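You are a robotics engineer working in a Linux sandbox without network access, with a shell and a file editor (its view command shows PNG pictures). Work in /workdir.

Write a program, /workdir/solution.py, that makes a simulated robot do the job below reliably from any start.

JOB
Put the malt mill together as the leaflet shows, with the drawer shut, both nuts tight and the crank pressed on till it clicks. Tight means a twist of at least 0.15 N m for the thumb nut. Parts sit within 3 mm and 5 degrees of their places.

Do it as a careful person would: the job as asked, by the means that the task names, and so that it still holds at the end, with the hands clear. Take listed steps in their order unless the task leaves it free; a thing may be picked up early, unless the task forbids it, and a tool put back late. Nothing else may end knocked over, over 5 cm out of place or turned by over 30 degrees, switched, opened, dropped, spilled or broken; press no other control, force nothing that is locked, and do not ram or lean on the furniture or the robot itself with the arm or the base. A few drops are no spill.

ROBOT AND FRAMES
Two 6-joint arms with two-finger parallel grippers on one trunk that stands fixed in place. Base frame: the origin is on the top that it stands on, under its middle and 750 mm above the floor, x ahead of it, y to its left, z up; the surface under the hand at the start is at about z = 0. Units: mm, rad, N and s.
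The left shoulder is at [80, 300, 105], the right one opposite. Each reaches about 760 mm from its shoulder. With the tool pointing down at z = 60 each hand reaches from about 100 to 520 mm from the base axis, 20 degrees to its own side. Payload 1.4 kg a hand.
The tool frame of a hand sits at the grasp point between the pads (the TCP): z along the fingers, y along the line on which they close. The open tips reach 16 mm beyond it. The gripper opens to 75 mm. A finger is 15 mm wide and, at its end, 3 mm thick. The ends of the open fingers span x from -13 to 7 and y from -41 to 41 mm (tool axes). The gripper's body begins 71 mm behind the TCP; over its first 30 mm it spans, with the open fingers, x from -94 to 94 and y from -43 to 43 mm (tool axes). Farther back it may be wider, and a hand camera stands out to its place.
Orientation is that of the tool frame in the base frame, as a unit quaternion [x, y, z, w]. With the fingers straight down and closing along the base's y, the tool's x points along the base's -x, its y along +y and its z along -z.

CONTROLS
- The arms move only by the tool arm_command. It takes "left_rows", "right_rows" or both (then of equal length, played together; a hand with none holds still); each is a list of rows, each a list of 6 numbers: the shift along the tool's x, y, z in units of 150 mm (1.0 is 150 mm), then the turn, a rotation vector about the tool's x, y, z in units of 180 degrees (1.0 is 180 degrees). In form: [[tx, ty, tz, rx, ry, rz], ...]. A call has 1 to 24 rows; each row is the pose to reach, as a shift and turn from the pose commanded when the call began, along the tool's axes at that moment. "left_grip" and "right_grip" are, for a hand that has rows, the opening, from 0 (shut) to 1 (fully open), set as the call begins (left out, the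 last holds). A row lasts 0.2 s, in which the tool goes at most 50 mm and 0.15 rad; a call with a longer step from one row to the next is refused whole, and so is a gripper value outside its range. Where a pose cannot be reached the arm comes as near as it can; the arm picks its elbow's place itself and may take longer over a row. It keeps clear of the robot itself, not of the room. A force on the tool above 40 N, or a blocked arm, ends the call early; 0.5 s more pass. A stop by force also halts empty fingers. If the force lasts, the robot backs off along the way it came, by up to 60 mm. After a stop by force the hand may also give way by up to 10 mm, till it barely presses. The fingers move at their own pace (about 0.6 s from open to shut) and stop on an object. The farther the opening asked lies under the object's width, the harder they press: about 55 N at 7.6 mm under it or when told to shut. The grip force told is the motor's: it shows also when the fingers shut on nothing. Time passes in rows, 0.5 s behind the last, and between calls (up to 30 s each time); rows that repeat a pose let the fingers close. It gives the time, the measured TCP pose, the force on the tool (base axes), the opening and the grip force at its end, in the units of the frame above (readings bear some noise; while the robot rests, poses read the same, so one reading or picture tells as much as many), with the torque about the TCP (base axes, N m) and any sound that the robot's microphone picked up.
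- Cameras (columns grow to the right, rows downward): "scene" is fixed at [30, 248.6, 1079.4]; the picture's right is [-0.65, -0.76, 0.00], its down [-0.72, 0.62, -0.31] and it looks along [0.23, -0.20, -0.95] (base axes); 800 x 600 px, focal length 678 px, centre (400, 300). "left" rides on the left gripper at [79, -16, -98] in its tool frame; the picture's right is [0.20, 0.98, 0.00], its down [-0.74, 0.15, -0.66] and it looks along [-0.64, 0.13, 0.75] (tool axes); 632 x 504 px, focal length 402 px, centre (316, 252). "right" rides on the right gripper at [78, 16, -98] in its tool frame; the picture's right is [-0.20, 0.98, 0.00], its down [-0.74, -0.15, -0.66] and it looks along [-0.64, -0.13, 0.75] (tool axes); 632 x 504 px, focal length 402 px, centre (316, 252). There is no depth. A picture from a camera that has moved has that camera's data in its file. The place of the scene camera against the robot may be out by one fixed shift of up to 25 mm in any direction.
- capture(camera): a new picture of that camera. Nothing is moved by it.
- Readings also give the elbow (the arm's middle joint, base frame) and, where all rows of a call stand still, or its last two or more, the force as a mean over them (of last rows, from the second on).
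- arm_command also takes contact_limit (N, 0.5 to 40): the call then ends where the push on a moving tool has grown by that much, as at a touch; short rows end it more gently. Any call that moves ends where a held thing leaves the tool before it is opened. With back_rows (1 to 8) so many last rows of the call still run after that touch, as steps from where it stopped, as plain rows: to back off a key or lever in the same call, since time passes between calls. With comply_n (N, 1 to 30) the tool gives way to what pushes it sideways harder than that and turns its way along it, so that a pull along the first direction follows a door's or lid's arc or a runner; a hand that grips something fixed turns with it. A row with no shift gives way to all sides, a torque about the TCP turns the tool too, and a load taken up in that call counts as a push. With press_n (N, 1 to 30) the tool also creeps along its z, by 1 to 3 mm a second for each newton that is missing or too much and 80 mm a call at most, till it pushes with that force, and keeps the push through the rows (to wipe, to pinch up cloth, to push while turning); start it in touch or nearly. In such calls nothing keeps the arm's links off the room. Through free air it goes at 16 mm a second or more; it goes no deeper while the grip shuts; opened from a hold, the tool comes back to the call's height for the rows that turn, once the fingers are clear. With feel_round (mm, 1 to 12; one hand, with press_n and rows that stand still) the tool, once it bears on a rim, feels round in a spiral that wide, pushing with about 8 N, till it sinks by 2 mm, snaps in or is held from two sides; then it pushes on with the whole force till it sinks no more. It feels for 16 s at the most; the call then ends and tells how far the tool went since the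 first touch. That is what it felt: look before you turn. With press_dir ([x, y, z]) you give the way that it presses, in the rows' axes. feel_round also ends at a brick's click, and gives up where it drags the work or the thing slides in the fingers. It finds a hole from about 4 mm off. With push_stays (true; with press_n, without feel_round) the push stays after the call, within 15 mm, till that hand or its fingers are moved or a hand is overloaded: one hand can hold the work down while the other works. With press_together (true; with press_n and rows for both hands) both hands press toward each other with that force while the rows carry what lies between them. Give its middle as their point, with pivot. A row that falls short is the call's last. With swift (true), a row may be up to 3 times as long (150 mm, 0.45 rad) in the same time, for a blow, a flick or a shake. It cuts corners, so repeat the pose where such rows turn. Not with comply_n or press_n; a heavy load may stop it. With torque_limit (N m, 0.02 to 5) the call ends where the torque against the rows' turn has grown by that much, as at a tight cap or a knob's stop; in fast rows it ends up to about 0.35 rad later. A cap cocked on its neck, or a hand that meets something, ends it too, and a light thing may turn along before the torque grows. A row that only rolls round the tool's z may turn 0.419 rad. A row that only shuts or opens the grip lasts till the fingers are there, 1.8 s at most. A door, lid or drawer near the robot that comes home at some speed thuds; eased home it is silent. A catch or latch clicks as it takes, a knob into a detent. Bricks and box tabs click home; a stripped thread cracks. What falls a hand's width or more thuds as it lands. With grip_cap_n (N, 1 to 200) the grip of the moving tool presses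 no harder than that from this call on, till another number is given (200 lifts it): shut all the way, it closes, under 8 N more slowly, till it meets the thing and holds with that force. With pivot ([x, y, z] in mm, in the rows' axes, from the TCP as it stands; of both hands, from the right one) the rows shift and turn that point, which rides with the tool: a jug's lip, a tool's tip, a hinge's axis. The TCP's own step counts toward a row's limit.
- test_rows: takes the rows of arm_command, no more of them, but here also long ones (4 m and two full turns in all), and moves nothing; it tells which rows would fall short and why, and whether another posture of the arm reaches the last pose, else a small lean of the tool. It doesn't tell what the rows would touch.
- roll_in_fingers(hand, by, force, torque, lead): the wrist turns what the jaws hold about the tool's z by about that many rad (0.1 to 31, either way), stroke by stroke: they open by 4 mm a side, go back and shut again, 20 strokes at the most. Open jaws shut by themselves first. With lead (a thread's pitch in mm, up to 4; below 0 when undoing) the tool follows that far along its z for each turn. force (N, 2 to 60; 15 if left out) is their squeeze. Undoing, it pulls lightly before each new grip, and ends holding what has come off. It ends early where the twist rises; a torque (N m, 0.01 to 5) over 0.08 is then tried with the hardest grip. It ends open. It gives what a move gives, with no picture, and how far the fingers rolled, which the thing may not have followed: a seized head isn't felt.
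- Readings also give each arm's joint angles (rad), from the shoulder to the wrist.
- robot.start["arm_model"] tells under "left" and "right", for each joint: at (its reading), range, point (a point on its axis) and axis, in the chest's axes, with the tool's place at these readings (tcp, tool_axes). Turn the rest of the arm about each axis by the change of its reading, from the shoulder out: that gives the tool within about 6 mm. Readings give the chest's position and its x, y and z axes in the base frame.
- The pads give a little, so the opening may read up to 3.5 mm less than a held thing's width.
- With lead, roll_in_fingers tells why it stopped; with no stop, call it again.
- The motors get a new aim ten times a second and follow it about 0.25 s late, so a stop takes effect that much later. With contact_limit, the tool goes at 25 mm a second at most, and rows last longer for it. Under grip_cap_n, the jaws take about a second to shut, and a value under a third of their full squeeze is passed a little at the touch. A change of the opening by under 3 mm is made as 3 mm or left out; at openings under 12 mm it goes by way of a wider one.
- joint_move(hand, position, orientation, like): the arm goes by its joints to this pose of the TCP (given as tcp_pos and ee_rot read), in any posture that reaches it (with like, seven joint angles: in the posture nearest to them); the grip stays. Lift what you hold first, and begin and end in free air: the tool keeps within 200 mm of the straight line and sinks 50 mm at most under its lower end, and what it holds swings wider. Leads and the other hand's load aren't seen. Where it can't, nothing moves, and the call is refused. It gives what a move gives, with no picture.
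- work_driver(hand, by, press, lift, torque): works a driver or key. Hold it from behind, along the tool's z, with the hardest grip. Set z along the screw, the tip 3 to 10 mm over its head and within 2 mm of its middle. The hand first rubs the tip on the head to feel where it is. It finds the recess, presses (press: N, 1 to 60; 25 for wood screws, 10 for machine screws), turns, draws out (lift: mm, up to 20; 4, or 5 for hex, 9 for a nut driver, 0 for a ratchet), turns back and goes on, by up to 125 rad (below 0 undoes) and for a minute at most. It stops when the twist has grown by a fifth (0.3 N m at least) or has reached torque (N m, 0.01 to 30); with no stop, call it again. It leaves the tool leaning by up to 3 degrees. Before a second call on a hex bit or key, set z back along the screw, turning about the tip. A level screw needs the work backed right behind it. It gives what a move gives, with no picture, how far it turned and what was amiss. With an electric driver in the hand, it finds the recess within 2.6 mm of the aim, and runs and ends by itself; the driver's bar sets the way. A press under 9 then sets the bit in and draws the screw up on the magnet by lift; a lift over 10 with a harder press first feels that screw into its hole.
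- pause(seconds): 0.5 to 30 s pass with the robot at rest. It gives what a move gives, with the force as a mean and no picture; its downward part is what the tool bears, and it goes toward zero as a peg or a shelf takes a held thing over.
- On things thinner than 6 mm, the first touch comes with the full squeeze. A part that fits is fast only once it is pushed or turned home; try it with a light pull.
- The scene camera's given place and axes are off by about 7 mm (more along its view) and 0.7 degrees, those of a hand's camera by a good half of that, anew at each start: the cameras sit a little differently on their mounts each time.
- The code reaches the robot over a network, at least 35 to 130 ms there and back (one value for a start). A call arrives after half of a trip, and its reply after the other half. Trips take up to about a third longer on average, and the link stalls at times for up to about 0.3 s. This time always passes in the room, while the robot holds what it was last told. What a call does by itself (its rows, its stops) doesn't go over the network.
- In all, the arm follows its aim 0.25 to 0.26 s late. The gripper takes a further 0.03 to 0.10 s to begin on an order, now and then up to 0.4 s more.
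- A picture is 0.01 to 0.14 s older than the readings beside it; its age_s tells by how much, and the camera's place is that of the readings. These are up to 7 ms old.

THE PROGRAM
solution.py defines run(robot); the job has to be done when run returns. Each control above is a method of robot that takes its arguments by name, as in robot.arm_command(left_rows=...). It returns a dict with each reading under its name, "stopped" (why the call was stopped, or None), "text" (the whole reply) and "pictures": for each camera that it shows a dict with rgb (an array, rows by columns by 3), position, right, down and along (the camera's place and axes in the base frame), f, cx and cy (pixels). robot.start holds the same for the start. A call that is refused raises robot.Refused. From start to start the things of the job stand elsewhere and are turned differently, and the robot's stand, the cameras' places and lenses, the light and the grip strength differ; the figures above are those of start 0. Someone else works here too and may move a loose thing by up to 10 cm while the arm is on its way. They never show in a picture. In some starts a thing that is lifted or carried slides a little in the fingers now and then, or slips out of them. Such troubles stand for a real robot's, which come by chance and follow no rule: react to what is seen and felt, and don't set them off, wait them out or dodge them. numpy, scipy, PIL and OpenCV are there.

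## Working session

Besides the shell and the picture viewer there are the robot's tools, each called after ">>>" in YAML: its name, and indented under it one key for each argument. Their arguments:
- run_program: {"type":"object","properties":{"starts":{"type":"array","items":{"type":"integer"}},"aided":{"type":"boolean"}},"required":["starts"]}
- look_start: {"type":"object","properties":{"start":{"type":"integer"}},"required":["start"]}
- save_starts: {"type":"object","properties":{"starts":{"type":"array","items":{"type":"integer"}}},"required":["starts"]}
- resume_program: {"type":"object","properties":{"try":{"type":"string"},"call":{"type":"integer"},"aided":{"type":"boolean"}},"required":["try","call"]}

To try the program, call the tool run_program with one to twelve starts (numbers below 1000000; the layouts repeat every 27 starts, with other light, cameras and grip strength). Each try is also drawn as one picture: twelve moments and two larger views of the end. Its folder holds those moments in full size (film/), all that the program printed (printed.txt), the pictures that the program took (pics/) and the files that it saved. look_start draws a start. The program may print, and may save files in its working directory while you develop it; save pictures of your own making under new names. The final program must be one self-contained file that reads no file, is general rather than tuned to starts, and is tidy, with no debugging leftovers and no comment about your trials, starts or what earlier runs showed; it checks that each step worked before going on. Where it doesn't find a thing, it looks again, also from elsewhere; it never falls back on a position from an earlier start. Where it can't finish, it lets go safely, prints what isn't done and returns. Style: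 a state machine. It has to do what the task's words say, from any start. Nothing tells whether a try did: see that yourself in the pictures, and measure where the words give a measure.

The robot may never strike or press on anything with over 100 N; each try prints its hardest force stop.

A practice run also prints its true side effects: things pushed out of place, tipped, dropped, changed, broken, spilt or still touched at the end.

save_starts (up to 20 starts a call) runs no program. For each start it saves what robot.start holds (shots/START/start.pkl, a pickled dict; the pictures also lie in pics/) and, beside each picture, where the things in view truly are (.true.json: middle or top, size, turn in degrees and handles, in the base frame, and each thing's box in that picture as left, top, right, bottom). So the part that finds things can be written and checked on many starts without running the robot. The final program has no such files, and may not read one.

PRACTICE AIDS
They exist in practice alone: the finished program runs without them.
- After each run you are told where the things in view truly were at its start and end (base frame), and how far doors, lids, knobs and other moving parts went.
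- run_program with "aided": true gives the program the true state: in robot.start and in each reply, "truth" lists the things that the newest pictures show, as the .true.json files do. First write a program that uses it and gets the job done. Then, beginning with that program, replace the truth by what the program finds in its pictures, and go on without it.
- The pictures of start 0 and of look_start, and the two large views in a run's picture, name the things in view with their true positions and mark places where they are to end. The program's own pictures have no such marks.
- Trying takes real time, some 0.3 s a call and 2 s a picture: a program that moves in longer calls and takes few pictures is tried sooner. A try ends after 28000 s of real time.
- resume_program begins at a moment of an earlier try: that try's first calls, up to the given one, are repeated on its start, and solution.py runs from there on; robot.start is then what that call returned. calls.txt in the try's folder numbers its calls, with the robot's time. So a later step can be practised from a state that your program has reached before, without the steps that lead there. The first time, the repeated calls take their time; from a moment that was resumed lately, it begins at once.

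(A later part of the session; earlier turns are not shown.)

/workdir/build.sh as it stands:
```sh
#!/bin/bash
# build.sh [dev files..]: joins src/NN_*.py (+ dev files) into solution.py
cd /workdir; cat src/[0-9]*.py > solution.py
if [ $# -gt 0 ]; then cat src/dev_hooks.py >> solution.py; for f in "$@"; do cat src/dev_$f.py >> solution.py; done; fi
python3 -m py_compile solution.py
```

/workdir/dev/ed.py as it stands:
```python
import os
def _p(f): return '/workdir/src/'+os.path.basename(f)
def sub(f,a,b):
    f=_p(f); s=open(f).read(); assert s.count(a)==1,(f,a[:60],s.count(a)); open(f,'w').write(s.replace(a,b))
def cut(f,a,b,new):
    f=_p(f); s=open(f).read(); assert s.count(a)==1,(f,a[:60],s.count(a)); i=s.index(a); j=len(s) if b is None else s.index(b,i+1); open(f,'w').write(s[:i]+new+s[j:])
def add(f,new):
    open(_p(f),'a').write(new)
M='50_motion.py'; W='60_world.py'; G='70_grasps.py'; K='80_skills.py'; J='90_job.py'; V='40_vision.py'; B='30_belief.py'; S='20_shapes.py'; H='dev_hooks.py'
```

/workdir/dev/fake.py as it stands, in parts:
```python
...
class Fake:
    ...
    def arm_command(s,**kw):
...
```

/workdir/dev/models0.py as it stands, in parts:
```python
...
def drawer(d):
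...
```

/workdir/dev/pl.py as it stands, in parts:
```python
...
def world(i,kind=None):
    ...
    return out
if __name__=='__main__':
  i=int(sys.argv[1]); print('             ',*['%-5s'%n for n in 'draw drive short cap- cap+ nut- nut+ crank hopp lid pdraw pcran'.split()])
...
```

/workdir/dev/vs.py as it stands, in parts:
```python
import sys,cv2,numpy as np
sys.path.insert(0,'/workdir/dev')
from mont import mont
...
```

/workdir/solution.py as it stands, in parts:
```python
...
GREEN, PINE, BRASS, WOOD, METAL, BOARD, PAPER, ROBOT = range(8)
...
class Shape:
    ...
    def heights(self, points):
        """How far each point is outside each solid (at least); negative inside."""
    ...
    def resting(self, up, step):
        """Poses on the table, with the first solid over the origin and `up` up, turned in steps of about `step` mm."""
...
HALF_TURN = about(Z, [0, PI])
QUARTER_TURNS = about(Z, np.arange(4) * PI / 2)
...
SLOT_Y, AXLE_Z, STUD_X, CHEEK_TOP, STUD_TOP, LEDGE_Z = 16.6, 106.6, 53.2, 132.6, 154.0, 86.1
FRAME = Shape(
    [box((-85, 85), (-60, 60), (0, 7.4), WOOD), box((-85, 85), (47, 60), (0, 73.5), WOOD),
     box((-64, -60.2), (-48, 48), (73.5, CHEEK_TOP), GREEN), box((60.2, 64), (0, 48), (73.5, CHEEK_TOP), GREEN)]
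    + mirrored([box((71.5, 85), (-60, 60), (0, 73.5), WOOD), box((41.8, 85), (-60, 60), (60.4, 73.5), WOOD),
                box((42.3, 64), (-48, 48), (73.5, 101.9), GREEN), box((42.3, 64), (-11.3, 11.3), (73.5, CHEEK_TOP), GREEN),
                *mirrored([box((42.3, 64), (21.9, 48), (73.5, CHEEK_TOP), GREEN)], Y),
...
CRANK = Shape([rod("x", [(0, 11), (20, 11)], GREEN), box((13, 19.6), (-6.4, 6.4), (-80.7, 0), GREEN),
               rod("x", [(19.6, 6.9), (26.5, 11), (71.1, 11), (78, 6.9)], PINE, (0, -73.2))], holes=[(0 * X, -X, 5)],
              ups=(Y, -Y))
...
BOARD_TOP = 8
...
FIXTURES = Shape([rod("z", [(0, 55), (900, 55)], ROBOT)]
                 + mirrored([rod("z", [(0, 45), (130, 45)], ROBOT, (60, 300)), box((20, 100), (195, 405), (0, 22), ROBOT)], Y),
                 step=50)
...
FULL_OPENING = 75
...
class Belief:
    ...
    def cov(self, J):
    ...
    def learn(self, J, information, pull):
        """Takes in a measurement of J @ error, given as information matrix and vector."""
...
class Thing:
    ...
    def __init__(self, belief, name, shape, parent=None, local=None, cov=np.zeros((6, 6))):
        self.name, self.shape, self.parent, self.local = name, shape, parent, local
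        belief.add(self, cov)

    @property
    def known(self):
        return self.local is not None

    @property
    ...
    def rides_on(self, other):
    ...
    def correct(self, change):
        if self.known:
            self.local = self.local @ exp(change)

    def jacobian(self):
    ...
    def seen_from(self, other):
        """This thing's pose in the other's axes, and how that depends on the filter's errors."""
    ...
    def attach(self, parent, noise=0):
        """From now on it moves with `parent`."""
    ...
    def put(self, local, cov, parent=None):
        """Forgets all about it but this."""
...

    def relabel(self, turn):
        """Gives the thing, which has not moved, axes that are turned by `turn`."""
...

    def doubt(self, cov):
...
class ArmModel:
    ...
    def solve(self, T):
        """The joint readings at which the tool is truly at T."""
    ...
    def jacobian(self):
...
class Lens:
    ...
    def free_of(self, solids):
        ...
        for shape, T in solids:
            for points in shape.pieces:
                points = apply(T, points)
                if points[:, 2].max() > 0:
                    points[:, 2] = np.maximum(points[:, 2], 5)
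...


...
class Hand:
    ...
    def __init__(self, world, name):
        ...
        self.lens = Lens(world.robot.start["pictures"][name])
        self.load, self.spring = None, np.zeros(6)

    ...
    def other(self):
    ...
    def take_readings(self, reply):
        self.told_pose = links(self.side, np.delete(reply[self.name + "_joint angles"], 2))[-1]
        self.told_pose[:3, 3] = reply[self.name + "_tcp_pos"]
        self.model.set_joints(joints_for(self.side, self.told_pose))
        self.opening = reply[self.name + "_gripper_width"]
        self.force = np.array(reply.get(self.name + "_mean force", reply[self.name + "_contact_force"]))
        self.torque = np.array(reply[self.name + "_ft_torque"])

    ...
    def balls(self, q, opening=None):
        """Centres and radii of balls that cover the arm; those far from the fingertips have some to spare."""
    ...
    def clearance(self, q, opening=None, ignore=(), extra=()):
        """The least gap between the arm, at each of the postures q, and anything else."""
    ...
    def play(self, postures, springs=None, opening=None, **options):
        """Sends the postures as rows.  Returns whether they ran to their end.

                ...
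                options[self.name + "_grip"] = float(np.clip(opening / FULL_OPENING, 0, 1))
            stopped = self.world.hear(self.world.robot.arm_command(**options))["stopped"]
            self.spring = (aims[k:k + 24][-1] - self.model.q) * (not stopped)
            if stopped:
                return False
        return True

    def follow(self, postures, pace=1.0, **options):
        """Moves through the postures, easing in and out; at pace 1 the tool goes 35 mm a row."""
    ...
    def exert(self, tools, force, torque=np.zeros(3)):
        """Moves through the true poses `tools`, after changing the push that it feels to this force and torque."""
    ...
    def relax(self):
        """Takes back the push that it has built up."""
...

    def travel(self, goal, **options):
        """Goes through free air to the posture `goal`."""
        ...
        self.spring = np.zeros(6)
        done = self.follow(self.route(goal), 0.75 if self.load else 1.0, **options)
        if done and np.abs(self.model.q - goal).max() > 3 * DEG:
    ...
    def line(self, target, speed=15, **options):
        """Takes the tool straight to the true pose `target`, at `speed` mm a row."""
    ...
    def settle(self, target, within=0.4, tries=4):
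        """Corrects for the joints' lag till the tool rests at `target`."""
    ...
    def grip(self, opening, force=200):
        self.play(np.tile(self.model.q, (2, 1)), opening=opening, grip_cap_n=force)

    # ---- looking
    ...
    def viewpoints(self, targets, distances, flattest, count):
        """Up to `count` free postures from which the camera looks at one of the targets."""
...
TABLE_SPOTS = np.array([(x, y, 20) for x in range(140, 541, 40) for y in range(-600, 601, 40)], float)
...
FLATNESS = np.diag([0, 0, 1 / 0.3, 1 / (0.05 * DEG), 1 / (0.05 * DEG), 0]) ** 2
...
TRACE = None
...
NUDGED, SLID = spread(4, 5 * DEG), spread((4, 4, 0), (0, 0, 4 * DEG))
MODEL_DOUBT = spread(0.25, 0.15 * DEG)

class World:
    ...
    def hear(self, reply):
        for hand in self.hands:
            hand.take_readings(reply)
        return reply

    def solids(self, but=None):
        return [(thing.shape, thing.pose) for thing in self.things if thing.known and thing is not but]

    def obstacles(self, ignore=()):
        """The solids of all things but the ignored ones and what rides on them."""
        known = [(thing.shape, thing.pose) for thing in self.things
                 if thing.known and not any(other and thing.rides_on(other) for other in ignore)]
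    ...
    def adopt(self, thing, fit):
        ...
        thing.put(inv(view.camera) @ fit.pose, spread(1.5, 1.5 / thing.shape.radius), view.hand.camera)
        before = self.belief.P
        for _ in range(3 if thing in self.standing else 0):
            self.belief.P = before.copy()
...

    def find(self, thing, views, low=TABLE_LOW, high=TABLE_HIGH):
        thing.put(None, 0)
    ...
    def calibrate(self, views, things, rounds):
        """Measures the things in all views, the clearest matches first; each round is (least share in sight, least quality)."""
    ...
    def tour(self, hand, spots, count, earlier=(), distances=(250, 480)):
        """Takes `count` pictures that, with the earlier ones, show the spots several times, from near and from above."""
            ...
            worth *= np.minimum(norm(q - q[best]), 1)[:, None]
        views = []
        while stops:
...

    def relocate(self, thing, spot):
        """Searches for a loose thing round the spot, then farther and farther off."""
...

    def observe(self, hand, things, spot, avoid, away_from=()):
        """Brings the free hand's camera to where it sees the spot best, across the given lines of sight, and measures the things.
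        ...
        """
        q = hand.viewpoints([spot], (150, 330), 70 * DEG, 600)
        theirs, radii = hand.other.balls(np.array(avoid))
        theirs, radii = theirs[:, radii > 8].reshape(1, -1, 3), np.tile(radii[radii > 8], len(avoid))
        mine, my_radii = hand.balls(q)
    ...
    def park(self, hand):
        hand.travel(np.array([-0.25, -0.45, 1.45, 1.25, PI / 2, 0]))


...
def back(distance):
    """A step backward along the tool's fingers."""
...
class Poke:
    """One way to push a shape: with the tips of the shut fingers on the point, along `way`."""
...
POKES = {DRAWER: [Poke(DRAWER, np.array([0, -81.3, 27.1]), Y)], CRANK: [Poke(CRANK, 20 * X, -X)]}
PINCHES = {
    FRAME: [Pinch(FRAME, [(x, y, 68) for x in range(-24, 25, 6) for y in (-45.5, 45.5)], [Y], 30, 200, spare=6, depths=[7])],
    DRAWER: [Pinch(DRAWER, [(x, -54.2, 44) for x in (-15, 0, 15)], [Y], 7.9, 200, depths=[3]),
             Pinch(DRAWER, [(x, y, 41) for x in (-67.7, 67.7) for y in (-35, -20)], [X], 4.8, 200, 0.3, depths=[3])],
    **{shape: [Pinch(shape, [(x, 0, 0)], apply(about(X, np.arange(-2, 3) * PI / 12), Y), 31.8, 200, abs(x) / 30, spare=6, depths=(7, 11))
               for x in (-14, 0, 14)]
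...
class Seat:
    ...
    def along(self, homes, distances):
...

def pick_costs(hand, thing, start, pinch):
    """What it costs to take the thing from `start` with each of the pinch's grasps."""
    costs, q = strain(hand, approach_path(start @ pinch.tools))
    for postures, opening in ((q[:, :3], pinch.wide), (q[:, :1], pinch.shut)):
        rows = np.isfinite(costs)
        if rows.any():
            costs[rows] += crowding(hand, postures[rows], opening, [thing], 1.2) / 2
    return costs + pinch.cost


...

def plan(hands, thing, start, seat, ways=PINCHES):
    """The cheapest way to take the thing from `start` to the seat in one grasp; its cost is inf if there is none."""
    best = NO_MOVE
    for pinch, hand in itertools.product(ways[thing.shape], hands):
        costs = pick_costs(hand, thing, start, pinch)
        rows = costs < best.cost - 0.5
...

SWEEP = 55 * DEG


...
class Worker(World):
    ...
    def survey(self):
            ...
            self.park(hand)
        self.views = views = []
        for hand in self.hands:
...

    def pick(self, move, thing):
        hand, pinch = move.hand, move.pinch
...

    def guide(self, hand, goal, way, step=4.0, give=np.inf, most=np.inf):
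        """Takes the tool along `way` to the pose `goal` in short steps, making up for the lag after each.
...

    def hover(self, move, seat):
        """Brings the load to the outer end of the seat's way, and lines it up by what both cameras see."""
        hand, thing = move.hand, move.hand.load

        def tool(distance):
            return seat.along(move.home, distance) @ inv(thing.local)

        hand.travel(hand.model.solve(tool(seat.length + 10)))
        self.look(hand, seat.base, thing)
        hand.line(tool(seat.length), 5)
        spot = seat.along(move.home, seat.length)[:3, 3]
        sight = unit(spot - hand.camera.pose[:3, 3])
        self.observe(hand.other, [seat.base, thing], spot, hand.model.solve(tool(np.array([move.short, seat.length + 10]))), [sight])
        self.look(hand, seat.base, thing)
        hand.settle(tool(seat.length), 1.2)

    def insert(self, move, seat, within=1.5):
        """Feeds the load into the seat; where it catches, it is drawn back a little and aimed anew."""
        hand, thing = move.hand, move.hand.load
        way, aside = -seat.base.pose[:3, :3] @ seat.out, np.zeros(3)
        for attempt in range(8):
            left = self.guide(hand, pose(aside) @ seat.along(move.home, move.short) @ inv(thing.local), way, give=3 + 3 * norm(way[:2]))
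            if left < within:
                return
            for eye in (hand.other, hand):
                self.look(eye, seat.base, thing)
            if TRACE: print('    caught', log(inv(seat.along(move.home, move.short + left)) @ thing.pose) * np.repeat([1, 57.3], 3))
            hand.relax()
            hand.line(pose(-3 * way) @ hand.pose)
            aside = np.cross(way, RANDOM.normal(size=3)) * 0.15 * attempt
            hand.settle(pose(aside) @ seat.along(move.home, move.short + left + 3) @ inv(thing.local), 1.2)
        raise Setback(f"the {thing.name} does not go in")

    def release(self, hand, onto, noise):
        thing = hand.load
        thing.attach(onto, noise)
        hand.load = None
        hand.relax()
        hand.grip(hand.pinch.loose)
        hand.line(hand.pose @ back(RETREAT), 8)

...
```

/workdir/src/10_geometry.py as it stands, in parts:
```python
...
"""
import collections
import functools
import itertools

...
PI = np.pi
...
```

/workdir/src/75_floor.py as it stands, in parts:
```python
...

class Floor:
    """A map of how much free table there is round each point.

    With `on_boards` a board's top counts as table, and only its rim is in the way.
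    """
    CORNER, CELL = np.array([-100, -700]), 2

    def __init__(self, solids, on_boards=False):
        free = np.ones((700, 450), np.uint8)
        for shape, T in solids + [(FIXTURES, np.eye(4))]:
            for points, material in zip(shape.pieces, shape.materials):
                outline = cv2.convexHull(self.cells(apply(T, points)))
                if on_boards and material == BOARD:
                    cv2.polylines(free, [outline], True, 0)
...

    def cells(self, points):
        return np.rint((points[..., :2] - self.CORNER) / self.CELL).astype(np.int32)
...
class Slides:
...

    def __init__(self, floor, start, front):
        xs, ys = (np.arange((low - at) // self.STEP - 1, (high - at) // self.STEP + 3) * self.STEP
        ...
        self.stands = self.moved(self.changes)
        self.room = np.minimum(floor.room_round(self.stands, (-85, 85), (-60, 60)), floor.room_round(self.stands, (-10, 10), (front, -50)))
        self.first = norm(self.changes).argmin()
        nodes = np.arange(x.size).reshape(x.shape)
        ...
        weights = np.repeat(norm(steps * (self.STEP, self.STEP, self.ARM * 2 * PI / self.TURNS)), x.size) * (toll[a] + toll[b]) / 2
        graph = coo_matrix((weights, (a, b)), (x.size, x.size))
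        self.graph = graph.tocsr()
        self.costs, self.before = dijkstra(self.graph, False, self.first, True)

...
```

```bash
cd /workdir; cat > /tmp/e1.py <<'E'
import sys; sys.path.insert(0,'/workdir/dev')
from ed import *
F='75_floor.py'
cut(F,'class Floor:','    def cells','''class Floor:
    """A map of how much room there is round each point of the table, between the solids that rise `above` mm."""
    CORNER, CELL = np.array([-100, -700]), 2

    def __init__(self, solids, above):
        free = np.ones((700, 450), np.uint8)
        for shape, T in solids + [(FIXTURES, np.eye(4))]:
            for points in shape.pieces:
                if points[:, 2].max() > above or shape.materials[0] != BOARD:
                    cv2.fillConvexPoly(free, cv2.convexHull(self.cells(apply(T, points))), 0)
        self.distances = self.CELL * cv2.distanceTransform(free, cv2.DIST_L2, 5).T

''')
sub(F,'''    """A map of how much room there is round each point of the table, between the solids that rise `above` mm."""''','''    """A map of how much room there is round each point of the table; `over_boards`, their plates do not count."""''')
sub(F,'def __init__(self, solids, above):','def __init__(self, solids, over_boards=False):')
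sub(F,'''            for points in shape.pieces:
                if points[:, 2].max() > above or shape.materials[0] != BOARD:
''','''            for points, material in zip(shape.pieces, shape.materials):
                if not (over_boards and material == BOARD):
''')
sub(F,'def __init__(self, floor, start, front):','def __init__(self, solids, start):')
sub(F,'''        self.room = np.minimum(floor.room_round(self.stands, (-85, 85), (-60, 60)), floor.room_round(self.stands, (-10, 10), (front, -50)))
''','''        self.floor = Floor(solids)
        self.room = np.minimum(self.floor.room_round(self.stands, (-85, 85), (-62, 60)),
                               Floor(solids, over_boards=True).room_round(self.stands, (-10, 10), (-85, -65)))
''')
sub(F,'''        graph = coo_matrix((weights, (a, b)), (x.size, x.size))
        self.graph = graph.tocsr()
''','''        self.graph = coo_matrix((weights, (a, b)), (x.size, x.size)).tocsr()
''')
sub(B,'''        return self.local is not None
''','''        return self.local is not None and (not isinstance(self.parent, Thing) or self.parent.known)
''')
sub(B,'''        if self.known:
            self.local = self.local @ exp''','''        if self.local is not None:
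            self.local = self.local @ exp''')
sub(B,'''        self.name, self.shape, self.parent, self.local = name, shape, parent, local
''','''        self.name, self.shape, self.parent, self.local = name, shape, parent, local
        self.last_spot = np.array([300.0, 0, 0])
''')
sub(B,'''    def relabel(self''','''    def lose(self):
        """It is not where it was believed to be."""
        if self.known:
            self.last_spot = self.middle
        self.put(None, 0)

    @contextlib.contextmanager
    def supposed(self, local):
        """For planning: lets it be somewhere else for a while."""
        actual, self.local = self.local, local
        try:
            yield
        finally:
            self.local = actual

    def relabel(self''')
sub('10_geometry.py','import collections\n','import collections\nimport contextlib\n')
sub(W,'''            hand.take_readings(reply)
        return reply
''','''            hand.take_readings(reply)
        for hand in self.hands:
            thing = hand.load
            if thing and hand.opening < 0.4 * hand.pinch.width:
                hand.load = None
                thing.lose()
                raise Setback(f"the {thing.name} slipped out of the fingers")
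        return reply
''')
sub(M,'''            stopped = self.world.hear(self.world.robot.arm_command(**options))["stopped"]
''','''            try:
                stopped = self.world.hear(self.world.robot.arm_command(**options))["stopped"]
            except self.world.robot.Refused as refusal:
                raise Setback(f"a move was refused: {refusal}")
''')
sub(M,"self.load, self.spring = None, np.zeros(6)","self.load, self.pinch, self.spring = None, None, np.zeros(6)")
sub(M,'''        self.play(np.tile(self.model.q, (2, 1)), opening=opening, grip_cap_n=force)
''','''        if abs(opening - self.opening) > 1.5:
            self.play(np.tile(self.model.q, (2, 1)), opening=opening, grip_cap_n=force)
''')
sub(M,'''    def travel(self, goal, **options):''','''    def travel(self, goal):''')
sub(M,"0.75 if self.load else 1.0, **options)","0.75 if self.load else 1.0)")
cut(W,'''        before = self.belief.P
''','    def find(self','''        self.leave(thing)

    def leave(self, thing):
        """From now on the thing stays where it is on the table; if it is one that stands flat, that is a measurement."""
        before = self.belief.P
        for _ in range(3 if thing in self.standing else 0):
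            self.belief.P = before.copy()
            flat = levelled(pose((0, 0, -thing.pose[2, 3])) @ thing.pose)
            self.belief.learn(thing.jacobian(), FLATNESS, FLATNESS @ log(inv(thing.pose) @ flat))
        thing.attach(None)

''')
cut(W,'    def relocate(','    def observe(','''    def relocate(self, thing):
        """Searches for a thing round where it was last, then farther and farther off."""
        thing.lose()
        views = []
        for reach, count in ((130, 3), (260, 4), (1200, 8)):
            spots = TABLE_SPOTS[norm(TABLE_SPOTS[:, :2] - thing.last_spot[:2]) < reach + thing.shape.radius / 2]
            fresh = []
            for hand in self.hands:
                own = spots[spots[:, 1] * hand.side > -130]
                if not hand.load and len(own) > 0.5 * len(spots):
                    self.park(hand.other)
                    hand.grip(FULL_OPENING)
                    fresh += self.tour(hand, own, count, views + fresh, (200 + thing.shape.radius, 330 + thing.shape.radius))
            self.calibrate(fresh, self.standing, [(0.2, 0.35)])
            views += fresh
            if fresh and self.find(thing, views, spots[:, :2].min(0) - 20, spots[:, :2].max(0) + 20):
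                return
        raise Setback(f"the {thing.name} is not found")

''')
sub(W,'''    def observe(self, hand, things, spot, avoid, away_from=()):''','''    def observe(self, hand, things, spot, avoid=(), away_from=()):''')
sub(W,'''        q = hand.viewpoints([spot], (150, 330), 70 * DEG, 600)
        theirs, radii = hand.other.balls(np.array(avoid))
''','''        hand.grip(FULL_OPENING)
        q, avoid = hand.viewpoints([spot], (150, 330), 70 * DEG, 600), np.array([hand.other.model.q, *avoid])
        if not len(q):
            return []
        theirs, radii = hand.other.balls(avoid)
''')
sub(W,'''        hand.travel(np.array([-0.25, -0.45, 1.45, 1.25, PI / 2, 0]))
''','''        if norm(hand.model.q - PARKED) > 0.1:
            hand.travel(PARKED)
''')
sub(W,"MODEL_DOUBT = ","PARKED = np.array([-0.25, -0.45, 1.45, 1.25, PI / 2, 0])\nMODEL_DOUBT = ")
sub(G,'''def pick_costs(hand, thing, start, pinch):
    """What it costs to take the thing from `start` with each of the pinch's grasps."""
    costs, q = strain(hand, approach_path(start @ pinch.tools))
''','''def pick_costs(hand, thing, pinch, tools, need=1.2):
    """What it costs to take the thing with the tool at each of these poses."""
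    costs, q = strain(hand, approach_path(tools))
''')
sub(G,"opening, [thing], 1.2) / 2","opening, [thing], need) / 2")
sub(G,"    return costs + pinch.cost\n","    return costs\n")
sub(G,"costs = pick_costs(hand, thing, start, pinch)","costs = pick_costs(hand, thing, pinch, start @ pinch.tools) + pinch.cost")
sub(G,"def plan(hands, thing, start, seat, ways=PINCHES):\n    \"\"\"The cheapest way to take the thing from `start` to the seat","def plan(hands, thing, seat, ways=PINCHES):\n    \"\"\"The cheapest way to take the thing to the seat")
sub(G,"pinch, start @ pinch.tools)","pinch, thing.pose @ pinch.tools)")
cut(K,'    def pick(','    def guide(','''    def neighbours(self, thing, point):
        """The other things that come near the point."""
        return [other for other in self.things if other.known and not other.rides_on(thing) and other is not self.leaflet
                and other.shape.heights(apply(inv(other.pose), point)[None]).min() < 50]

    def pick(self, move, thing):
        hand, pinch = move.hand, move.pinch
        self.park(hand.other)
        hand.grip(pinch.wide)
        hand.travel(hand.model.solve(thing.pose @ move.grasp @ back(APPROACH)))
        for distance in (15, 0):
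            tool = thing.pose @ move.grasp
            if thing not in self.look(hand, *self.neighbours(thing, tool[:3, 3]) * (distance > 0), thing):
                thing.lose()
                raise Setback(f"the {thing.name} is not where it was")
            tool = thing.pose @ move.grasp
            if np.isinf(pick_costs(hand, thing, pinch, tool[None], need=0)[0]):
                hand.line(hand.pose @ back(APPROACH - 15 - 2 * distance))
                raise Setback(f"the {thing.name} has to be taken another way")
            hand.line(tool @ back(distance), 10)
        hand.settle(tool, 0.8, 2)
        hand.grip(0, pinch.force)
        if not max(pinch.width - 4.5, 0.4 * pinch.width) < hand.opening < pinch.width + 2:
            hand.grip(pinch.wide)
            hand.line(hand.pose @ back(APPROACH))
            thing.doubt(NUDGED)
            raise Setback(f"the fingers missed the {thing.name}")
        to_thing = adjoint(inv(inv(hand.pose) @ thing.pose))
        thing.attach(hand.model, to_thing @ spread((0.4, 1.5, 0.4), np.array([2.5, 1.5, 2.5]) * DEG) @ to_thing.T)
        hand.load, hand.pinch = thing, pinch

    def lift(self, hand, shift):
        top = pose(shift) @ hand.pose
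        hand.line(top, 8)
        hand.settle(top, 4, 2)
        self.look(hand, hand.load)

''')
cut(K,'    def hover(',None,'''    def hover(self, move, seat):
        """Brings the load to the outer end of the seat's way, and lines it up by what both cameras see."""
        hand, thing = move.hand, move.hand.load
        things = list(dict.fromkeys([self.frame, seat.base, thing]))

        def tool(distance):
            return seat.along(move.home, distance) @ inv(thing.local)

        self.park(hand.other)
        outside = hand.model.solve(tool(seat.length + np.array([15, 10, 5, 0])))
        hand.travel(outside[np.argmax(joint_room(outside) > 0)])
        seen = self.look(hand, *things)
        spot = seat.along(move.home, seat.length)[:3, 3]
        sights = [unit(spot - hand.camera.pose[:3, 3])]
        for _ in range(2):
            seen += self.observe(hand.other, things, spot, [hand.model.solve(tool(move.short))], sights)
            if all(thing in seen for thing in things):
                break
            sights.append(unit(spot - hand.other.camera.pose[:3, 3]))
        if self.frame not in seen:
            self.frame.lose()
            raise Setback("the frame is not where it was")
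        hand.line(tool(seat.length), 5)
        self.look(hand, *things)
        hand.settle(tool(seat.length), 1.2)

    def insert(self, move, seat, within=1.5):
        """Feeds the load into the seat; where it catches, it is drawn back a little and aimed anew."""
        hand, thing = move.hand, move.hand.load
        way, aside = seat.way_in, np.zeros(3)
        for attempt in range(8):
            left = self.guide(hand, pose(aside) @ seat.along(move.home, move.short) @ inv(thing.local), way, give=3 + 3 * norm(way[:2]))
            if left < within:
                return
            for eye in (hand.other, hand):
                self.look(eye, *dict.fromkeys([self.frame, seat.base, thing]))
            if TRACE: print('    caught', log(inv(seat.along(move.home, move.short + left)) @ thing.pose) * np.repeat([1, 57.3], 3))
            hand.relax()
            hand.line(pose(-3 * way) @ hand.pose)
            aside = np.cross(way, RANDOM.normal(size=3)) * 0.15 * attempt
            hand.settle(pose(aside) @ seat.along(move.home, move.short + left + 3) @ inv(thing.local), 1.2)
        raise Setback(f"the {thing.name} does not go in")

    def enter_drawer(self, move, seat):
        """Leads the drawer in by an upper back corner, rests that in the mouth's corner and swings the rest in after it."""
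        hand, way = move.hand, seat.way_in
        tools = self.frame.pose @ np.array([drawer_at_mouth(*stage) for stage in DRAWER_ENTRY]) @ inv(self.drawer.local)
        hand.settle(tools[0], 1.2)
        hand.follow(hand.model.solve(tools[1:]), 0.12)
        for _ in range(3):
            left = (seat.along(move.home, move.short)[:3, 3] - self.drawer.pose[:3, 3]) @ way
            if TRACE: print('      left %.1f' % left, log(inv(seat.along(move.home, move.short + left)) @ self.drawer.pose) * np.repeat([1, 57.3], 3), 'F', hand.force.round())
            if left < 4:
                return
            hand.line(pose(min(left, 10) * way) @ hand.pose, 4)
        if left > 14:
            raise Setback("the drawer does not go in")

    def release(self, hand, onto, noise, retreat=RETREAT):
        thing, tool = hand.load, hand.pose
        hand.relax()
        thing.attach(onto, noise)
        hand.load = None
        hand.grip(hand.pinch.loose)
        hand.settle(tool, 1.5, 1)
        hand.line(tool @ back(retreat), 8)

    def rests(self, thing):
        """Poses at which the thing can be put down, on the most open spots: a row for each side that it can lie on."""
        spots = np.array(list(itertools.product(range(140, 461, 10), range(-460, 461, 10), [0.0])))
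        reach = norm((thing.shape.corners - thing.shape.pieces[0].mean(0))[:, :2]).max()
        room = Floor(self.obstacles([thing]), over_boards=True).room(spots) - reach
        for board in self.boards:
            if board.known:
                outside = (np.abs(apply(inv(board.pose), spots))[:, :2] - board.shape.high[:2]).max(1)
                spots[outside < 0, 2] = board.pose[2, 3] + BOARD_TOP
                room[np.abs(outside) < 0.8 * reach + 5] = -np.inf
        worth = np.minimum(room, 45) - 0.05 * np.abs(norm(np.abs(spots[:, :2]) - LINK_ENDS[0, :2]) - 300) - 0.03 * norm(spots - thing.middle)
        chosen = []
        while len(chosen) < 7 and (not chosen or room[worth.argmax()] > 8 and worth.max() > -np.inf):
            chosen.append(spots[worth.argmax()])
            worth[norm(spots - chosen[-1]) < 110] = -np.inf
        lying = np.array([thing.shape.resting(up, np.inf)[0] for up in thing.shape.ups])
        return (pose(chosen)[:, None] @ about(Z, np.arange(24) * PI / 12)).reshape(-1, 4, 4) @ lying[:, None]

    def set_down(self, move, seat):
        hand, thing = move.hand, move.hand.load
        self.park(hand.other)
        hand.travel(hand.model.solve(seat.along(move.home, seat.length) @ inv(thing.local)))
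        self.look(hand, *self.neighbours(thing, move.home[:3, 3]), thing)
        self.guide(hand, seat.along(move.home, -4) @ inv(thing.local), -Z, give=2.5)
        self.release(hand, None, spread(1, 2 * DEG), APPROACH)
        if not self.look(hand, thing):
            thing.lose()

    def push(self, thing, home, out, most):
        """Pushes a thing that is part way in its seat on the frame home with the fingertips, with `most` N at the most."""
        seat = Seat(self.frame, home, out * max((thing.local - home)[:3, 3] @ out, 1))
        move = plan(self.hands, thing, seat, POKES)
        if not move.hand:
            raise Setback(f"no hand can push the {thing.name}")
        hand, way = move.hand, seat.way_in
        self.park(hand.other)
        hand.grip(0)
        hand.travel(hand.model.solve(thing.pose @ move.grasp @ back(APPROACH)))
        self.look(hand, self.frame, thing)
        hand.line(thing.pose @ move.grasp @ back(10), 10)
        self.look(hand, self.frame, thing)
        hand.settle(thing.pose @ move.grasp, 1.5, 3)
        left = self.guide(hand, pose((Poke.STAND_OFF + 4) * way) @ seat.along(home, 0) @ move.grasp, way, 6, most=most)
        hand.relax()
        hand.line(pose(-8 * way) @ hand.pose @ back(15), 8)
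        thing.put(pose(max(left - 4, 0) * out) @ home, spread(1 + 2 * np.abs(out), DEG), self.frame)
        return hand

    def drag(self, path):
        """Slides the frame by one of its rails along as much of the path as one grasp allows."""
        frame, pinch, best = self.frame, PINCHES[FRAME][0], (0, 0)
        for hand in self.hands:
            costs = pick_costs(hand, frame, pinch, frame.pose @ pinch.tools)
            tools = path[::3] @ pinch.tools[:, None]
            strains, q = strain(hand, np.stack([tools, tools @ back(APPROACH)], 2))
            gains = np.isfinite(np.cumsum(strains, 1)).sum(1) - costs - 0.2 * np.where(np.isfinite(strains), strains, 0).max(1)
            for g in np.argsort(-gains)[:8]:
                if gains[g] > -np.inf:
                    postures = q[g, :max(np.isfinite(np.cumsum(strains[g])).sum(), 1), 0]
                    count = np.cumprod(hand.clearance(postures, pinch.wide, [frame, hand.other]) > 5).sum()
                    best = max(best, (gains[g] - len(postures) + count + 20, count, Move(0, hand, pinch, pinch.tools[g], None, 0)), key=lambda option: option[0])
        if best[1] < 2:
            raise Setback("no hand can slide the frame")
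        _, count, move = best
        hand, start = move.hand, frame.pose
        self.pick(move, frame)
        path = (path if count == len(path[::3]) else path[:3 * count - 2]) @ inv(start) @ frame.pose
        try:
            for k in range(0, len(path) - 1, 7):
                part = path[k:k + 8]
                shift, turn = (part[-1] - part[0])[:3, 3], log(inv(part[0]) @ part[-1])[5] * Slides.ARM
                force, twist = (FRAME_FRICTION * value / np.hypot(norm(shift), turn) for value in (shift, turn))
                twist = twist * Slides.ARM + np.cross(frame.pose[:3, 3] - hand.pose[:3, 3], force)[2]
                moved = hand.exert(part[1:] @ inv(frame.local), force, twist / 1000 * Z)
                if TRACE: print('      drag', log(inv(part[-1]) @ frame.pose) * np.repeat([1, 57.3], 3), hand.force.round(), hand.torque * 10)
                if not moved or frame.pose[2, 2] < np.cos(7 * DEG) or gap(part[-1], frame.pose)[0] > 25:
                    raise Setback("the frame does not slide as it should")
        finally:
            if hand.load:
                for _ in range(2):
                    hand.exert(hand.pose[None], np.zeros(3))
                hand.spring = np.zeros(6)
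                self.release(hand, None, spread(1.5, 1.5 * DEG), APPROACH)
                self.leave(frame)
                self.look(hand, frame)

    def screw(self, move):
        """Turns the held nut down its stud, stroke by stroke, till it is tight."""
        hand, nut = move.hand, move.hand.load
        axis = self.frame.pose @ move.home
        middle = inv(axis) @ hand.pose

        def stroke(tool, angle, sink, **options):
            shares = np.linspace(0, 1, 13)[1:]
            tools = axis @ pose(np.outer(shares, -sink * Z), np.outer(shares, angle * Z)) @ inv(axis) @ tool
            return hand.follow(hand.model.solve(tools), 1.2, **options)

        angle = SWEEP
        for k in range(40):
            z = hand.pose[2, 3]
            free = stroke(hand.pose, -angle, 1, torque_limit=0.25)
            print(k, free, 'z %.1f %.1f' % (z, hand.pose[2, 3]), hand.force.round(), hand.torque * 10, round(hand.opening, 1), [t['centre'] for t in self.robot.now if 'nut' in t['name'] and t['centre'][2] > 100])
            if not free:
                break
            if hand.load:
                nut.attach(self.frame)
                hand.load = None
            hand.grip(hand.pinch.width + 8)
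            here = inv(axis) @ hand.pose
            stroke(hand.pose, (SWEEP - log(here @ inv(middle))[5]), 0)
            nut.doubt(spread((0.1, 0.1, 0.5), 0.003))
            self.look(hand, self.frame, nut); print('     nut', nut.local[:3, 3], nut.local[:2, 2] * 57)
            hand.settle(pose((nut.local[2, 3] - move.home[2, 3]) * Z) @ axis @ about(Z, SWEEP) @ move.grasp, 1.2, 2)
            hand.grip(0, 25)
            angle = 2 * SWEEP
        hand.grip(hand.pinch.width + 8)
        hand.line(hand.pose @ back(RETREAT))
''')
sub(K,'''SWEEP = 55 * DEG
''','''SWEEP = 55 * DEG              # a stroke on a nut goes this far to either side
FRAME_FRICTION = 14
DRAWER_ENTRY = [(4, -6, 4, 1), (4, 7, 4, 1), (-4, 7, -1, 1), (-5, 9, -2.5, 0.5), (-5, 13, -3, 0), (-4, 20, -2, 0), (1.4, 30, 1, 0)]
''')
sub(K,'self.views = views = []','views = []')
open('/workdir/src/90_job.py','w').write('''

# ------------------------------------------------------------------------------------------ job

DRAWER_HOME = pose((0, -9.7, 7.9))
ROLLS = about(X, np.arange(-2, 3) * PI / 12)
TURNS = np.arange(-12, 12) * PI / 12


class Task:
    """One step of the leaflet: any one of the `parts` goes into the seat, by the skill `feed`, and is then made fast."""

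    def __init__(self, label, parts, seat, feed, fasten=None):
        self.label, self.parts, self.seat, self.feed, self.fasten = label, parts, seat, feed, fasten
        self.part, self.done, self.setbacks = None, False, 0

    def misfit(self):
        """The nearest of the seat's poses, and how far the part is from it in mm and rad, leaving out turns that do not matter."""
        local, homes = inv(self.seat.base.pose) @ self.part.pose, self.seat.poses
        axes = [X] if self.part.shape is CRANK else [X, Y, Z] if self.part.shape.spin is None else [self.part.shape.spin]
        home = homes[gap(homes, local)[1].argmin()]
        return home, norm((local - home)[:3, 3]), max(norm((local - home)[:3, :3] @ axis) for axis in axes)


class Job(Worker):
    """The state machine: each state is a method that returns the next one."""
    PATIENCE = 8      # setbacks that are borne in one task

    def __init__(self, robot):
        super().__init__(robot)
        frame, (drive, short) = self.frame, self.rollers
        slot_shorts = [0, 6, 11, 15, 18, 21]
        self.tasks = [
            Task("the drawer", [self.drawer],
                 Seat(frame, DRAWER_HOME, -122 * Y, [45, 55, 65], detours=inv(DRAWER_HOME) @ drawer_at_mouth(*DRAWER_ENTRY[0])),
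                 self.enter_drawer, self.shut_drawer),
            Task("the drive roller", [drive], Seat(frame, pose((0, -SLOT_Y, AXLE_Z)) @ ROLLS, 46 * Z, slot_shorts), self.insert),
            Task("the short roller", [short], Seat(frame, pose((0, SLOT_Y, AXLE_Z)) @ HALF_TURN[:, None] @ ROLLS, 46 * Z, slot_shorts), self.insert),
            *(Task("a bearing cap", self.caps, Seat(frame, pose((x, 0, CHEEK_TOP)) @ HALF_TURN, 26 * Z, [0, 3, 6, 9]), self.insert)
              for x in (-STUD_X, STUD_X)),
            *(Task("a thumb nut", self.nuts, Seat(frame, pose((x, 0, 152.2)) @ about(Z, TURNS), 19 * Z, [8], detours=about(Z, [-SWEEP, SWEEP])),
                   self.feed_nut) for x in (-STUD_X, STUD_X)),
            Task("the crank", [self.crank], Seat(drive, pose(92.3 * X) @ about(X, TURNS), 20 * X, [3], np.abs(TURNS)), self.insert, self.press_crank),
            Task("the hopper", [self.hopper], Seat(frame, pose(LEDGE_Z * Z) @ HALF_TURN, 82 * Z), self.insert),
            Task("the lid", [self.lid], Seat(self.hopper, pose(143 * Z) @ QUARTER_TURNS, 15 * Z), self.insert)]
        self.task, self.move, self.stand, self.stood_for = self.tasks[0], None, None, None
        self.state = self.look_round

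    def run(self):
        while self.state:
            if TRACE: dev_state(self)
            try:
                self.state = self.state()
            except Setback as setback:
                print(f"{self.task.label}: {setback}")
                self.task.setbacks += 1
                self.state = self.choose if self.task.setbacks < self.PATIENCE else self.give_up

    @property
    def holder(self):
        return next((hand for hand in self.hands if hand.load), None)

    # ---- states

    def look_round(self):
        self.survey()
        for thing in self.things:
            if not thing.known and thing is not self.leaflet:
                thing.last_spot = self.boards[0].middle if self.boards[0].known else thing.last_spot
                with contextlib.suppress(Setback):
                    self.relocate(thing)
        return self.choose

    def choose(self):
        """Works out, from what is known, what is to be done next."""
        if not self.explored:
            return self.look_round
        task = next((task for task in self.tasks if not task.done), None)
        if not task:
            return self.finish
        self.task = task
        if not self.frame.known:
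            self.relocate(self.frame)
        if self.holder:
            return self.carry
        taken = [other.part for other in self.tasks if other.done]
        task.parts = [part for part in task.parts if part not in taken]
        for part in task.parts:
            if not part.known:
                self.relocate(part)
        if task in self.tasks[:2] and self.stood_for is not task:
            return self.stand_frame
        return self.fetch

    def stand_frame(self):
        """Slides the frame to where the drawer can be put in, and then to where the rest of the work is within reach."""
        slides = Slides(self.obstacles([self.frame]), self.frame.pose)
        if self.stand is None:
            work = self.work_stand(slides)
            self.stand = slides.stands[self.drawer_stand(slides, work) if self.task is self.tasks[0] else work]
            if TRACE: print('   stand', self.stand[:2, 3], log(self.stand)[5] / DEG, 'from', self.frame.pose[:2, 3], log(self.frame.pose)[5] / DEG)
        far, turn = gap(self.frame.pose, self.stand)
        if far < 12 and turn < 7 * DEG:
            self.stand, self.stood_for = None, self.task
            return self.choose
        self.drag(slides.path(slides.nearest(self.stand)))
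        return self.stand_frame

    def fetch(self):
        """Picks up a part, with a grasp that takes it to its seat or else to a stopover."""
        task = self.task
        for thing in (*task.parts, task.seat.base):
            if thing.shape.spin is X:
                thing.relabel(about(X, np.arctan2(-thing.pose[2, 1], thing.pose[2, 2])))
        move, part = min(((plan(self.hands, part, task.seat), part) for part in task.parts), key=lambda option: option[0].cost)
        if move.cost > 2 * REGRASP_COST:
            for thing in task.parts:
                stopover = plan(self.hands, thing, stopovers(self.hands, thing, self.rests(thing), task.seat))
                if stopover.cost < min(move.cost, 50):
                    move, part = stopover._replace(home=None), thing
        if not move.hand:
            raise Setback("no grasp is found")
        if TRACE: print('   fetch', part.name, '%.1f' % move.cost, move.hand.name, move.grasp[:3, 3], 'lean', lean(part.pose @ move.grasp), 'stopover' if move.home is None else move.short)
        task.part, self.direct = part, move.home is not None
        seated = part.rides_on(self.frame)
        self.pick(move, part)
        self.lift(move.hand, -task.seat.length * task.seat.way_in if seated else LIFT * Z)
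        return self.carry

    def carry(self):
        """Takes what is held to its seat, or puts it down to be taken anew."""
        hand, task = self.holder, self.task
        move = plan_held(hand, task.seat) if self.direct else NO_MOVE
        if np.isinf(move.cost):
            seat = stopovers(self.hands, hand.load, self.rests(hand.load), task.seat)
            move = plan_held(hand, seat)
            if np.isinf(move.cost):
                raise Setback("no place is found to put it down")
            if TRACE: print('   stopover', '%.1f' % move.cost, move.home[:3, 3], move.home[2, :3])
            self.set_down(move, seat)
            return self.choose
        self.move = move
        self.hover(move, task.seat)
        return self.feed

    def feed(self):
        move, seat, part = self.move, self.task.seat, self.task.part
        try:
            self.task.feed(move, seat)
        except Setback:
            if move.hand.load:
                move.hand.relax()
                left = (seat.along(move.home, seat.length) - part.pose)[:3, 3] @ seat.way_in
                self.lift(move.hand, left * seat.way_in)
            raise
        if move.hand.load:
            self.release(move.hand, self.frame, spread(0.7, DEG))
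        if self.task.fasten:
            self.look(move.hand.other, self.frame, part)
            return self.fasten
        part.put(move.home, spread(1.5, 1.5 * DEG), seat.base)
        return self.check

    def fasten(self):
        self.task.fasten()
        return self.check

    def check(self):
        """Measures the part on the mill, from as many places as it takes to be sure."""
        task, part = self.task, self.task.part
        seen, sights = [], []
        for k, hand in enumerate(2 * sorted(self.hands, key=lambda hand: norm(hand.pose[:3, 3] - part.middle))):
            if k >= 2:
                self.park(hand.other)
            if part in (self.look(hand, self.frame, part) if k < 2 else self.observe(hand, [self.frame, part], part.middle, away_from=sights)):
                sights.append(unit(part.middle - hand.camera.pose[:3, 3]))
            if k and sights and np.trace(self.belief.cov(part.seen_from(self.frame)[1])[:3, :3]) < 1:
                break
        if not sights:
            part.lose()
            raise Setback("it is not in its seat")
        home, far, turn = task.misfit()
        if TRACE: print('   check', k, len(sights), log(inv(task.seat.base.pose @ home) @ part.pose) * np.repeat([1, 57.3], 3))
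        if far > 2.5 or turn > 4 * DEG:
            raise Setback(f"it sits {far:.0f} mm and {turn / DEG:.0f} degrees off")
        task.done = True
        return self.choose

    def give_up(self):
        """Puts down what is held and clears the hands."""
        with contextlib.suppress(Setback):
            if self.holder:
                seat = Seat(None, self.rests(self.holder.load), 25 * Z)
                move = plan_held(self.holder, seat)
                if np.isfinite(move.cost):
                    self.set_down(move, seat)
        return self.finish

    def finish(self):
        for hand in self.hands:
            with contextlib.suppress(Setback):
                self.park(hand)
        left = [task.label for task in self.tasks if not task.done]
        print("Not done: " + ", ".join(left) + "." if left else "The mill is put together.")

    # ---- where the frame is to stand

    def work_stand(self, slides):
        """The arm beside the rollers works best with the frame's length across its reach and the crank's end ahead."""
        side = np.sign(self.rollers[0].pose[1, 3]) if self.rollers[0].known else -1
        out = slides.stands[:, :2, 3] - LINK_ENDS[0, :2] * (1, side)
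        askew = np.arccos(np.clip((unit(out) * (slides.stands @ about(Z, -side * 80 * DEG))[:, :2, 0]).sum(1), -1, 1))
        return np.argmin(((norm(out) - 320) / 60) ** 2 + (askew / (15 * DEG)) ** 2 + (15 / np.maximum(slides.room, 1)) ** 2
                         + (np.maximum(190 - slides.stands[:, 0, 3], 0) / 30) ** 2 + slides.costs / 600)

    def drawer_stand(self, slides, work):
        """A stand, little off the way to the stand `work`, with room and reach for the drawer before its mouth."""
        room = np.minimum(slides.floor.room_round(slides.stands, (-75, 85), (-205, -60)), slides.room - 5)
        costs = np.where(room > 4, (slides.costs + slides.costs_from(work)) / 150 + 8 / np.maximum(room, 4), np.inf)
        best = np.inf, None
        for _ in range(50):
            k = costs.argmin()
            if costs[k] + 3.5 > best[0] or np.isinf(costs[k]):
                break
            with self.frame.supposed(slides.stands[k]):
                cost = costs[k] + min(plan(self.hands, self.drawer, self.task.seat).cost, 12)
                with self.drawer.supposed(self.task.seat.along(DRAWER_HOME, 55)):
                    cost += plan(self.hands, self.drawer, Seat(self.frame, DRAWER_HOME, -55 * Y), POKES).cost
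            best = min(best, (cost, k), key=lambda option: option[0])
            far, turn = gap(slides.stands[np.isfinite(costs)], slides.stands[k])
            costs[np.nonzero(np.isfinite(costs))[0][(far < 45) & (turn < 15 * DEG)]] = np.inf
        if best[1] is None:
            raise Setback("there is no room for it before the frame")
        return best[1]

    # ---- what some parts need beyond that

    def shut_drawer(self):
        self.push(self.drawer, DRAWER_HOME, -Y, 12)

    def feed_nut(self, move, seat):
        self.insert(move, seat, 3)
        self.screw(move)

    def press_crank(self):
        self.push(self.crank, self.rollers[0].local @ pose(92.3 * X), X, 20)


def run(robot):
    Job(robot).run()
''')
add(H,'''def dev_state(w):
    if w.state.__name__ in CK and not isinstance(w.robot.robot, FAKES): checkpoint(w, w.state.__name__ + ' ' + w.task.label)
CK = ('fetch', 'stand_frame', 'feed', 'fasten'); FAKES = ()
def run(robot):
    w, resumed = dev_world(robot, Job)
    if resumed: w.__dict__.update(tasks=w.tasks)
    w.run()
''')
E
python3 /tmp/e1.py; echo > src/dev_0.py; ./build.sh 0; cd dev; cat > sim.py <<'E'
from pl import *
import solution as S, traceback
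S.TRACE=None if '-q' in sys.argv else (lambda *a:0); S.VERBOSE=False; S.dev_state=lambda w:None
class Sim(Job):
    def survey(s): pass
    def relocate(s,t):
        if not t.known: t.put(pose((300,-200,8+7.5)),spread(.3,.003))
    def look(s,hand,*things,shift=None):
        for t in things: s.belief.P[t.at]=0; s.belief.P[:,t.at]=0
        s.belief.P*=0; return list(things)
    def screw(s,move): pass
    def hear(s,r):
        for h in s.hands:
            if r[h.name+'_gripper_width']==0 and getattr(s,'want',None) and s.want[0] is h: r[h.name+'_gripper_width']=s.want[1]
        return Job.hear(s,r)
    def pick(s,move,thing):
        s.want=None; move.hand.grip(move.pinch.wide); s.want=(move.hand,move.pinch.width); Job.pick(s,move,thing)
    def push(s,*a): s.want=None; return Job.push(s,*a)
    def guide(s,hand,goal,way,*a,**k):
        hand.line(goal if k.get('give')!=2.5 and 'most' not in k else pose(-4*way)@goal); return 0
    def drag(s,path): print('   drag',len(path)*5); Job.drag(s,path)
if __name__=='__main__':
  S.FRAME_FRICTION=0
  for i in eval(sys.argv[1]):
    print('== layout',i); w=world(i,Sim); t0=time.time()
    for h in w.hands: w.robot.T[h.name]=links(h.side,PARKED)[-1]; w.robot.r[h.name+'_joint angles']=np.insert(PARKED,2,0); w.robot.r[h.name+'_tcp_pos']=w.robot.T[h.name][:3,3]; w.robot.r[h.name+'_contact_force']=w.robot.r[h.name+'_ft_torque']=[0,0,0]; h.model.errors[:]=0
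    w.hear(w.robot.r)
    try: w.run()
    except Exception: print(traceback.format_exc()[-900:])
    print('   %.0f s'%(time.time()-t0),flush=True)
E
python3 sim.py "[0]" 2>&1 | grep -v "  drag \[\|left \|check"
```

```text
== layout 0
   stand [224.  65.] 1.0000000000000047 from [344.  25.] 21.000000000000004
   drag 155
   stand [214. -15.] -18.999999999999986 from [224.  65.] 1.0000000000000075
   drag 105
   fetch drive roller 0.9 right [-1.4  0.  10.9] lean 8 0.0
   fetch cap 2 1.9 right [  0.  -15.4  18.6] lean 15 3.0
   fetch cap 1 1.8 right [  0.  -15.4  18.6] lean 15 0.0
   fetch nut 2 2.6 right [-2. -2. 13.] lean 15 8.0
   fetch nut 1 1.7 right [ 0.  -4.2 12.6] lean 22 8.0
   fetch crank 2.8 right [ 16.3   9.2 -20.2] lean 22 3.0
the crank: no hand can push the crank
   fetch crank 2.4 right [ 16.3   5.6 -19.7] lean 22 3.0
the crank: no hand can push the crank
   fetch crank 2.6 right [ 16.3   5.6 -19.7] lean 7 3.0
the crank: no hand can push the crank
   fetch crank 2.6 right [ 16.3   5.6 -19.7] lean 7 3.0
the crank: no hand can push the crank
   fetch crank 2.6 right [ 16.3   5.6 -19.7] lean 7 3.0
the crank: no hand can push the crank
   fetch crank 2.6 right [ 16.3   5.6 -19.7] lean 7 3.0
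the crank: no hand can push the crank
   fetch crank 2.6 right [ 16.3   5.6 -19.7] lean 7 3.0
the crank: no hand can push the crank
   fetch crank 2.6 right [ 16.3   5.6 -19.7] lean 7 3.0
the crank: no hand can push the crank
Not done: the crank, the hopper, the lid.
   36 s
```

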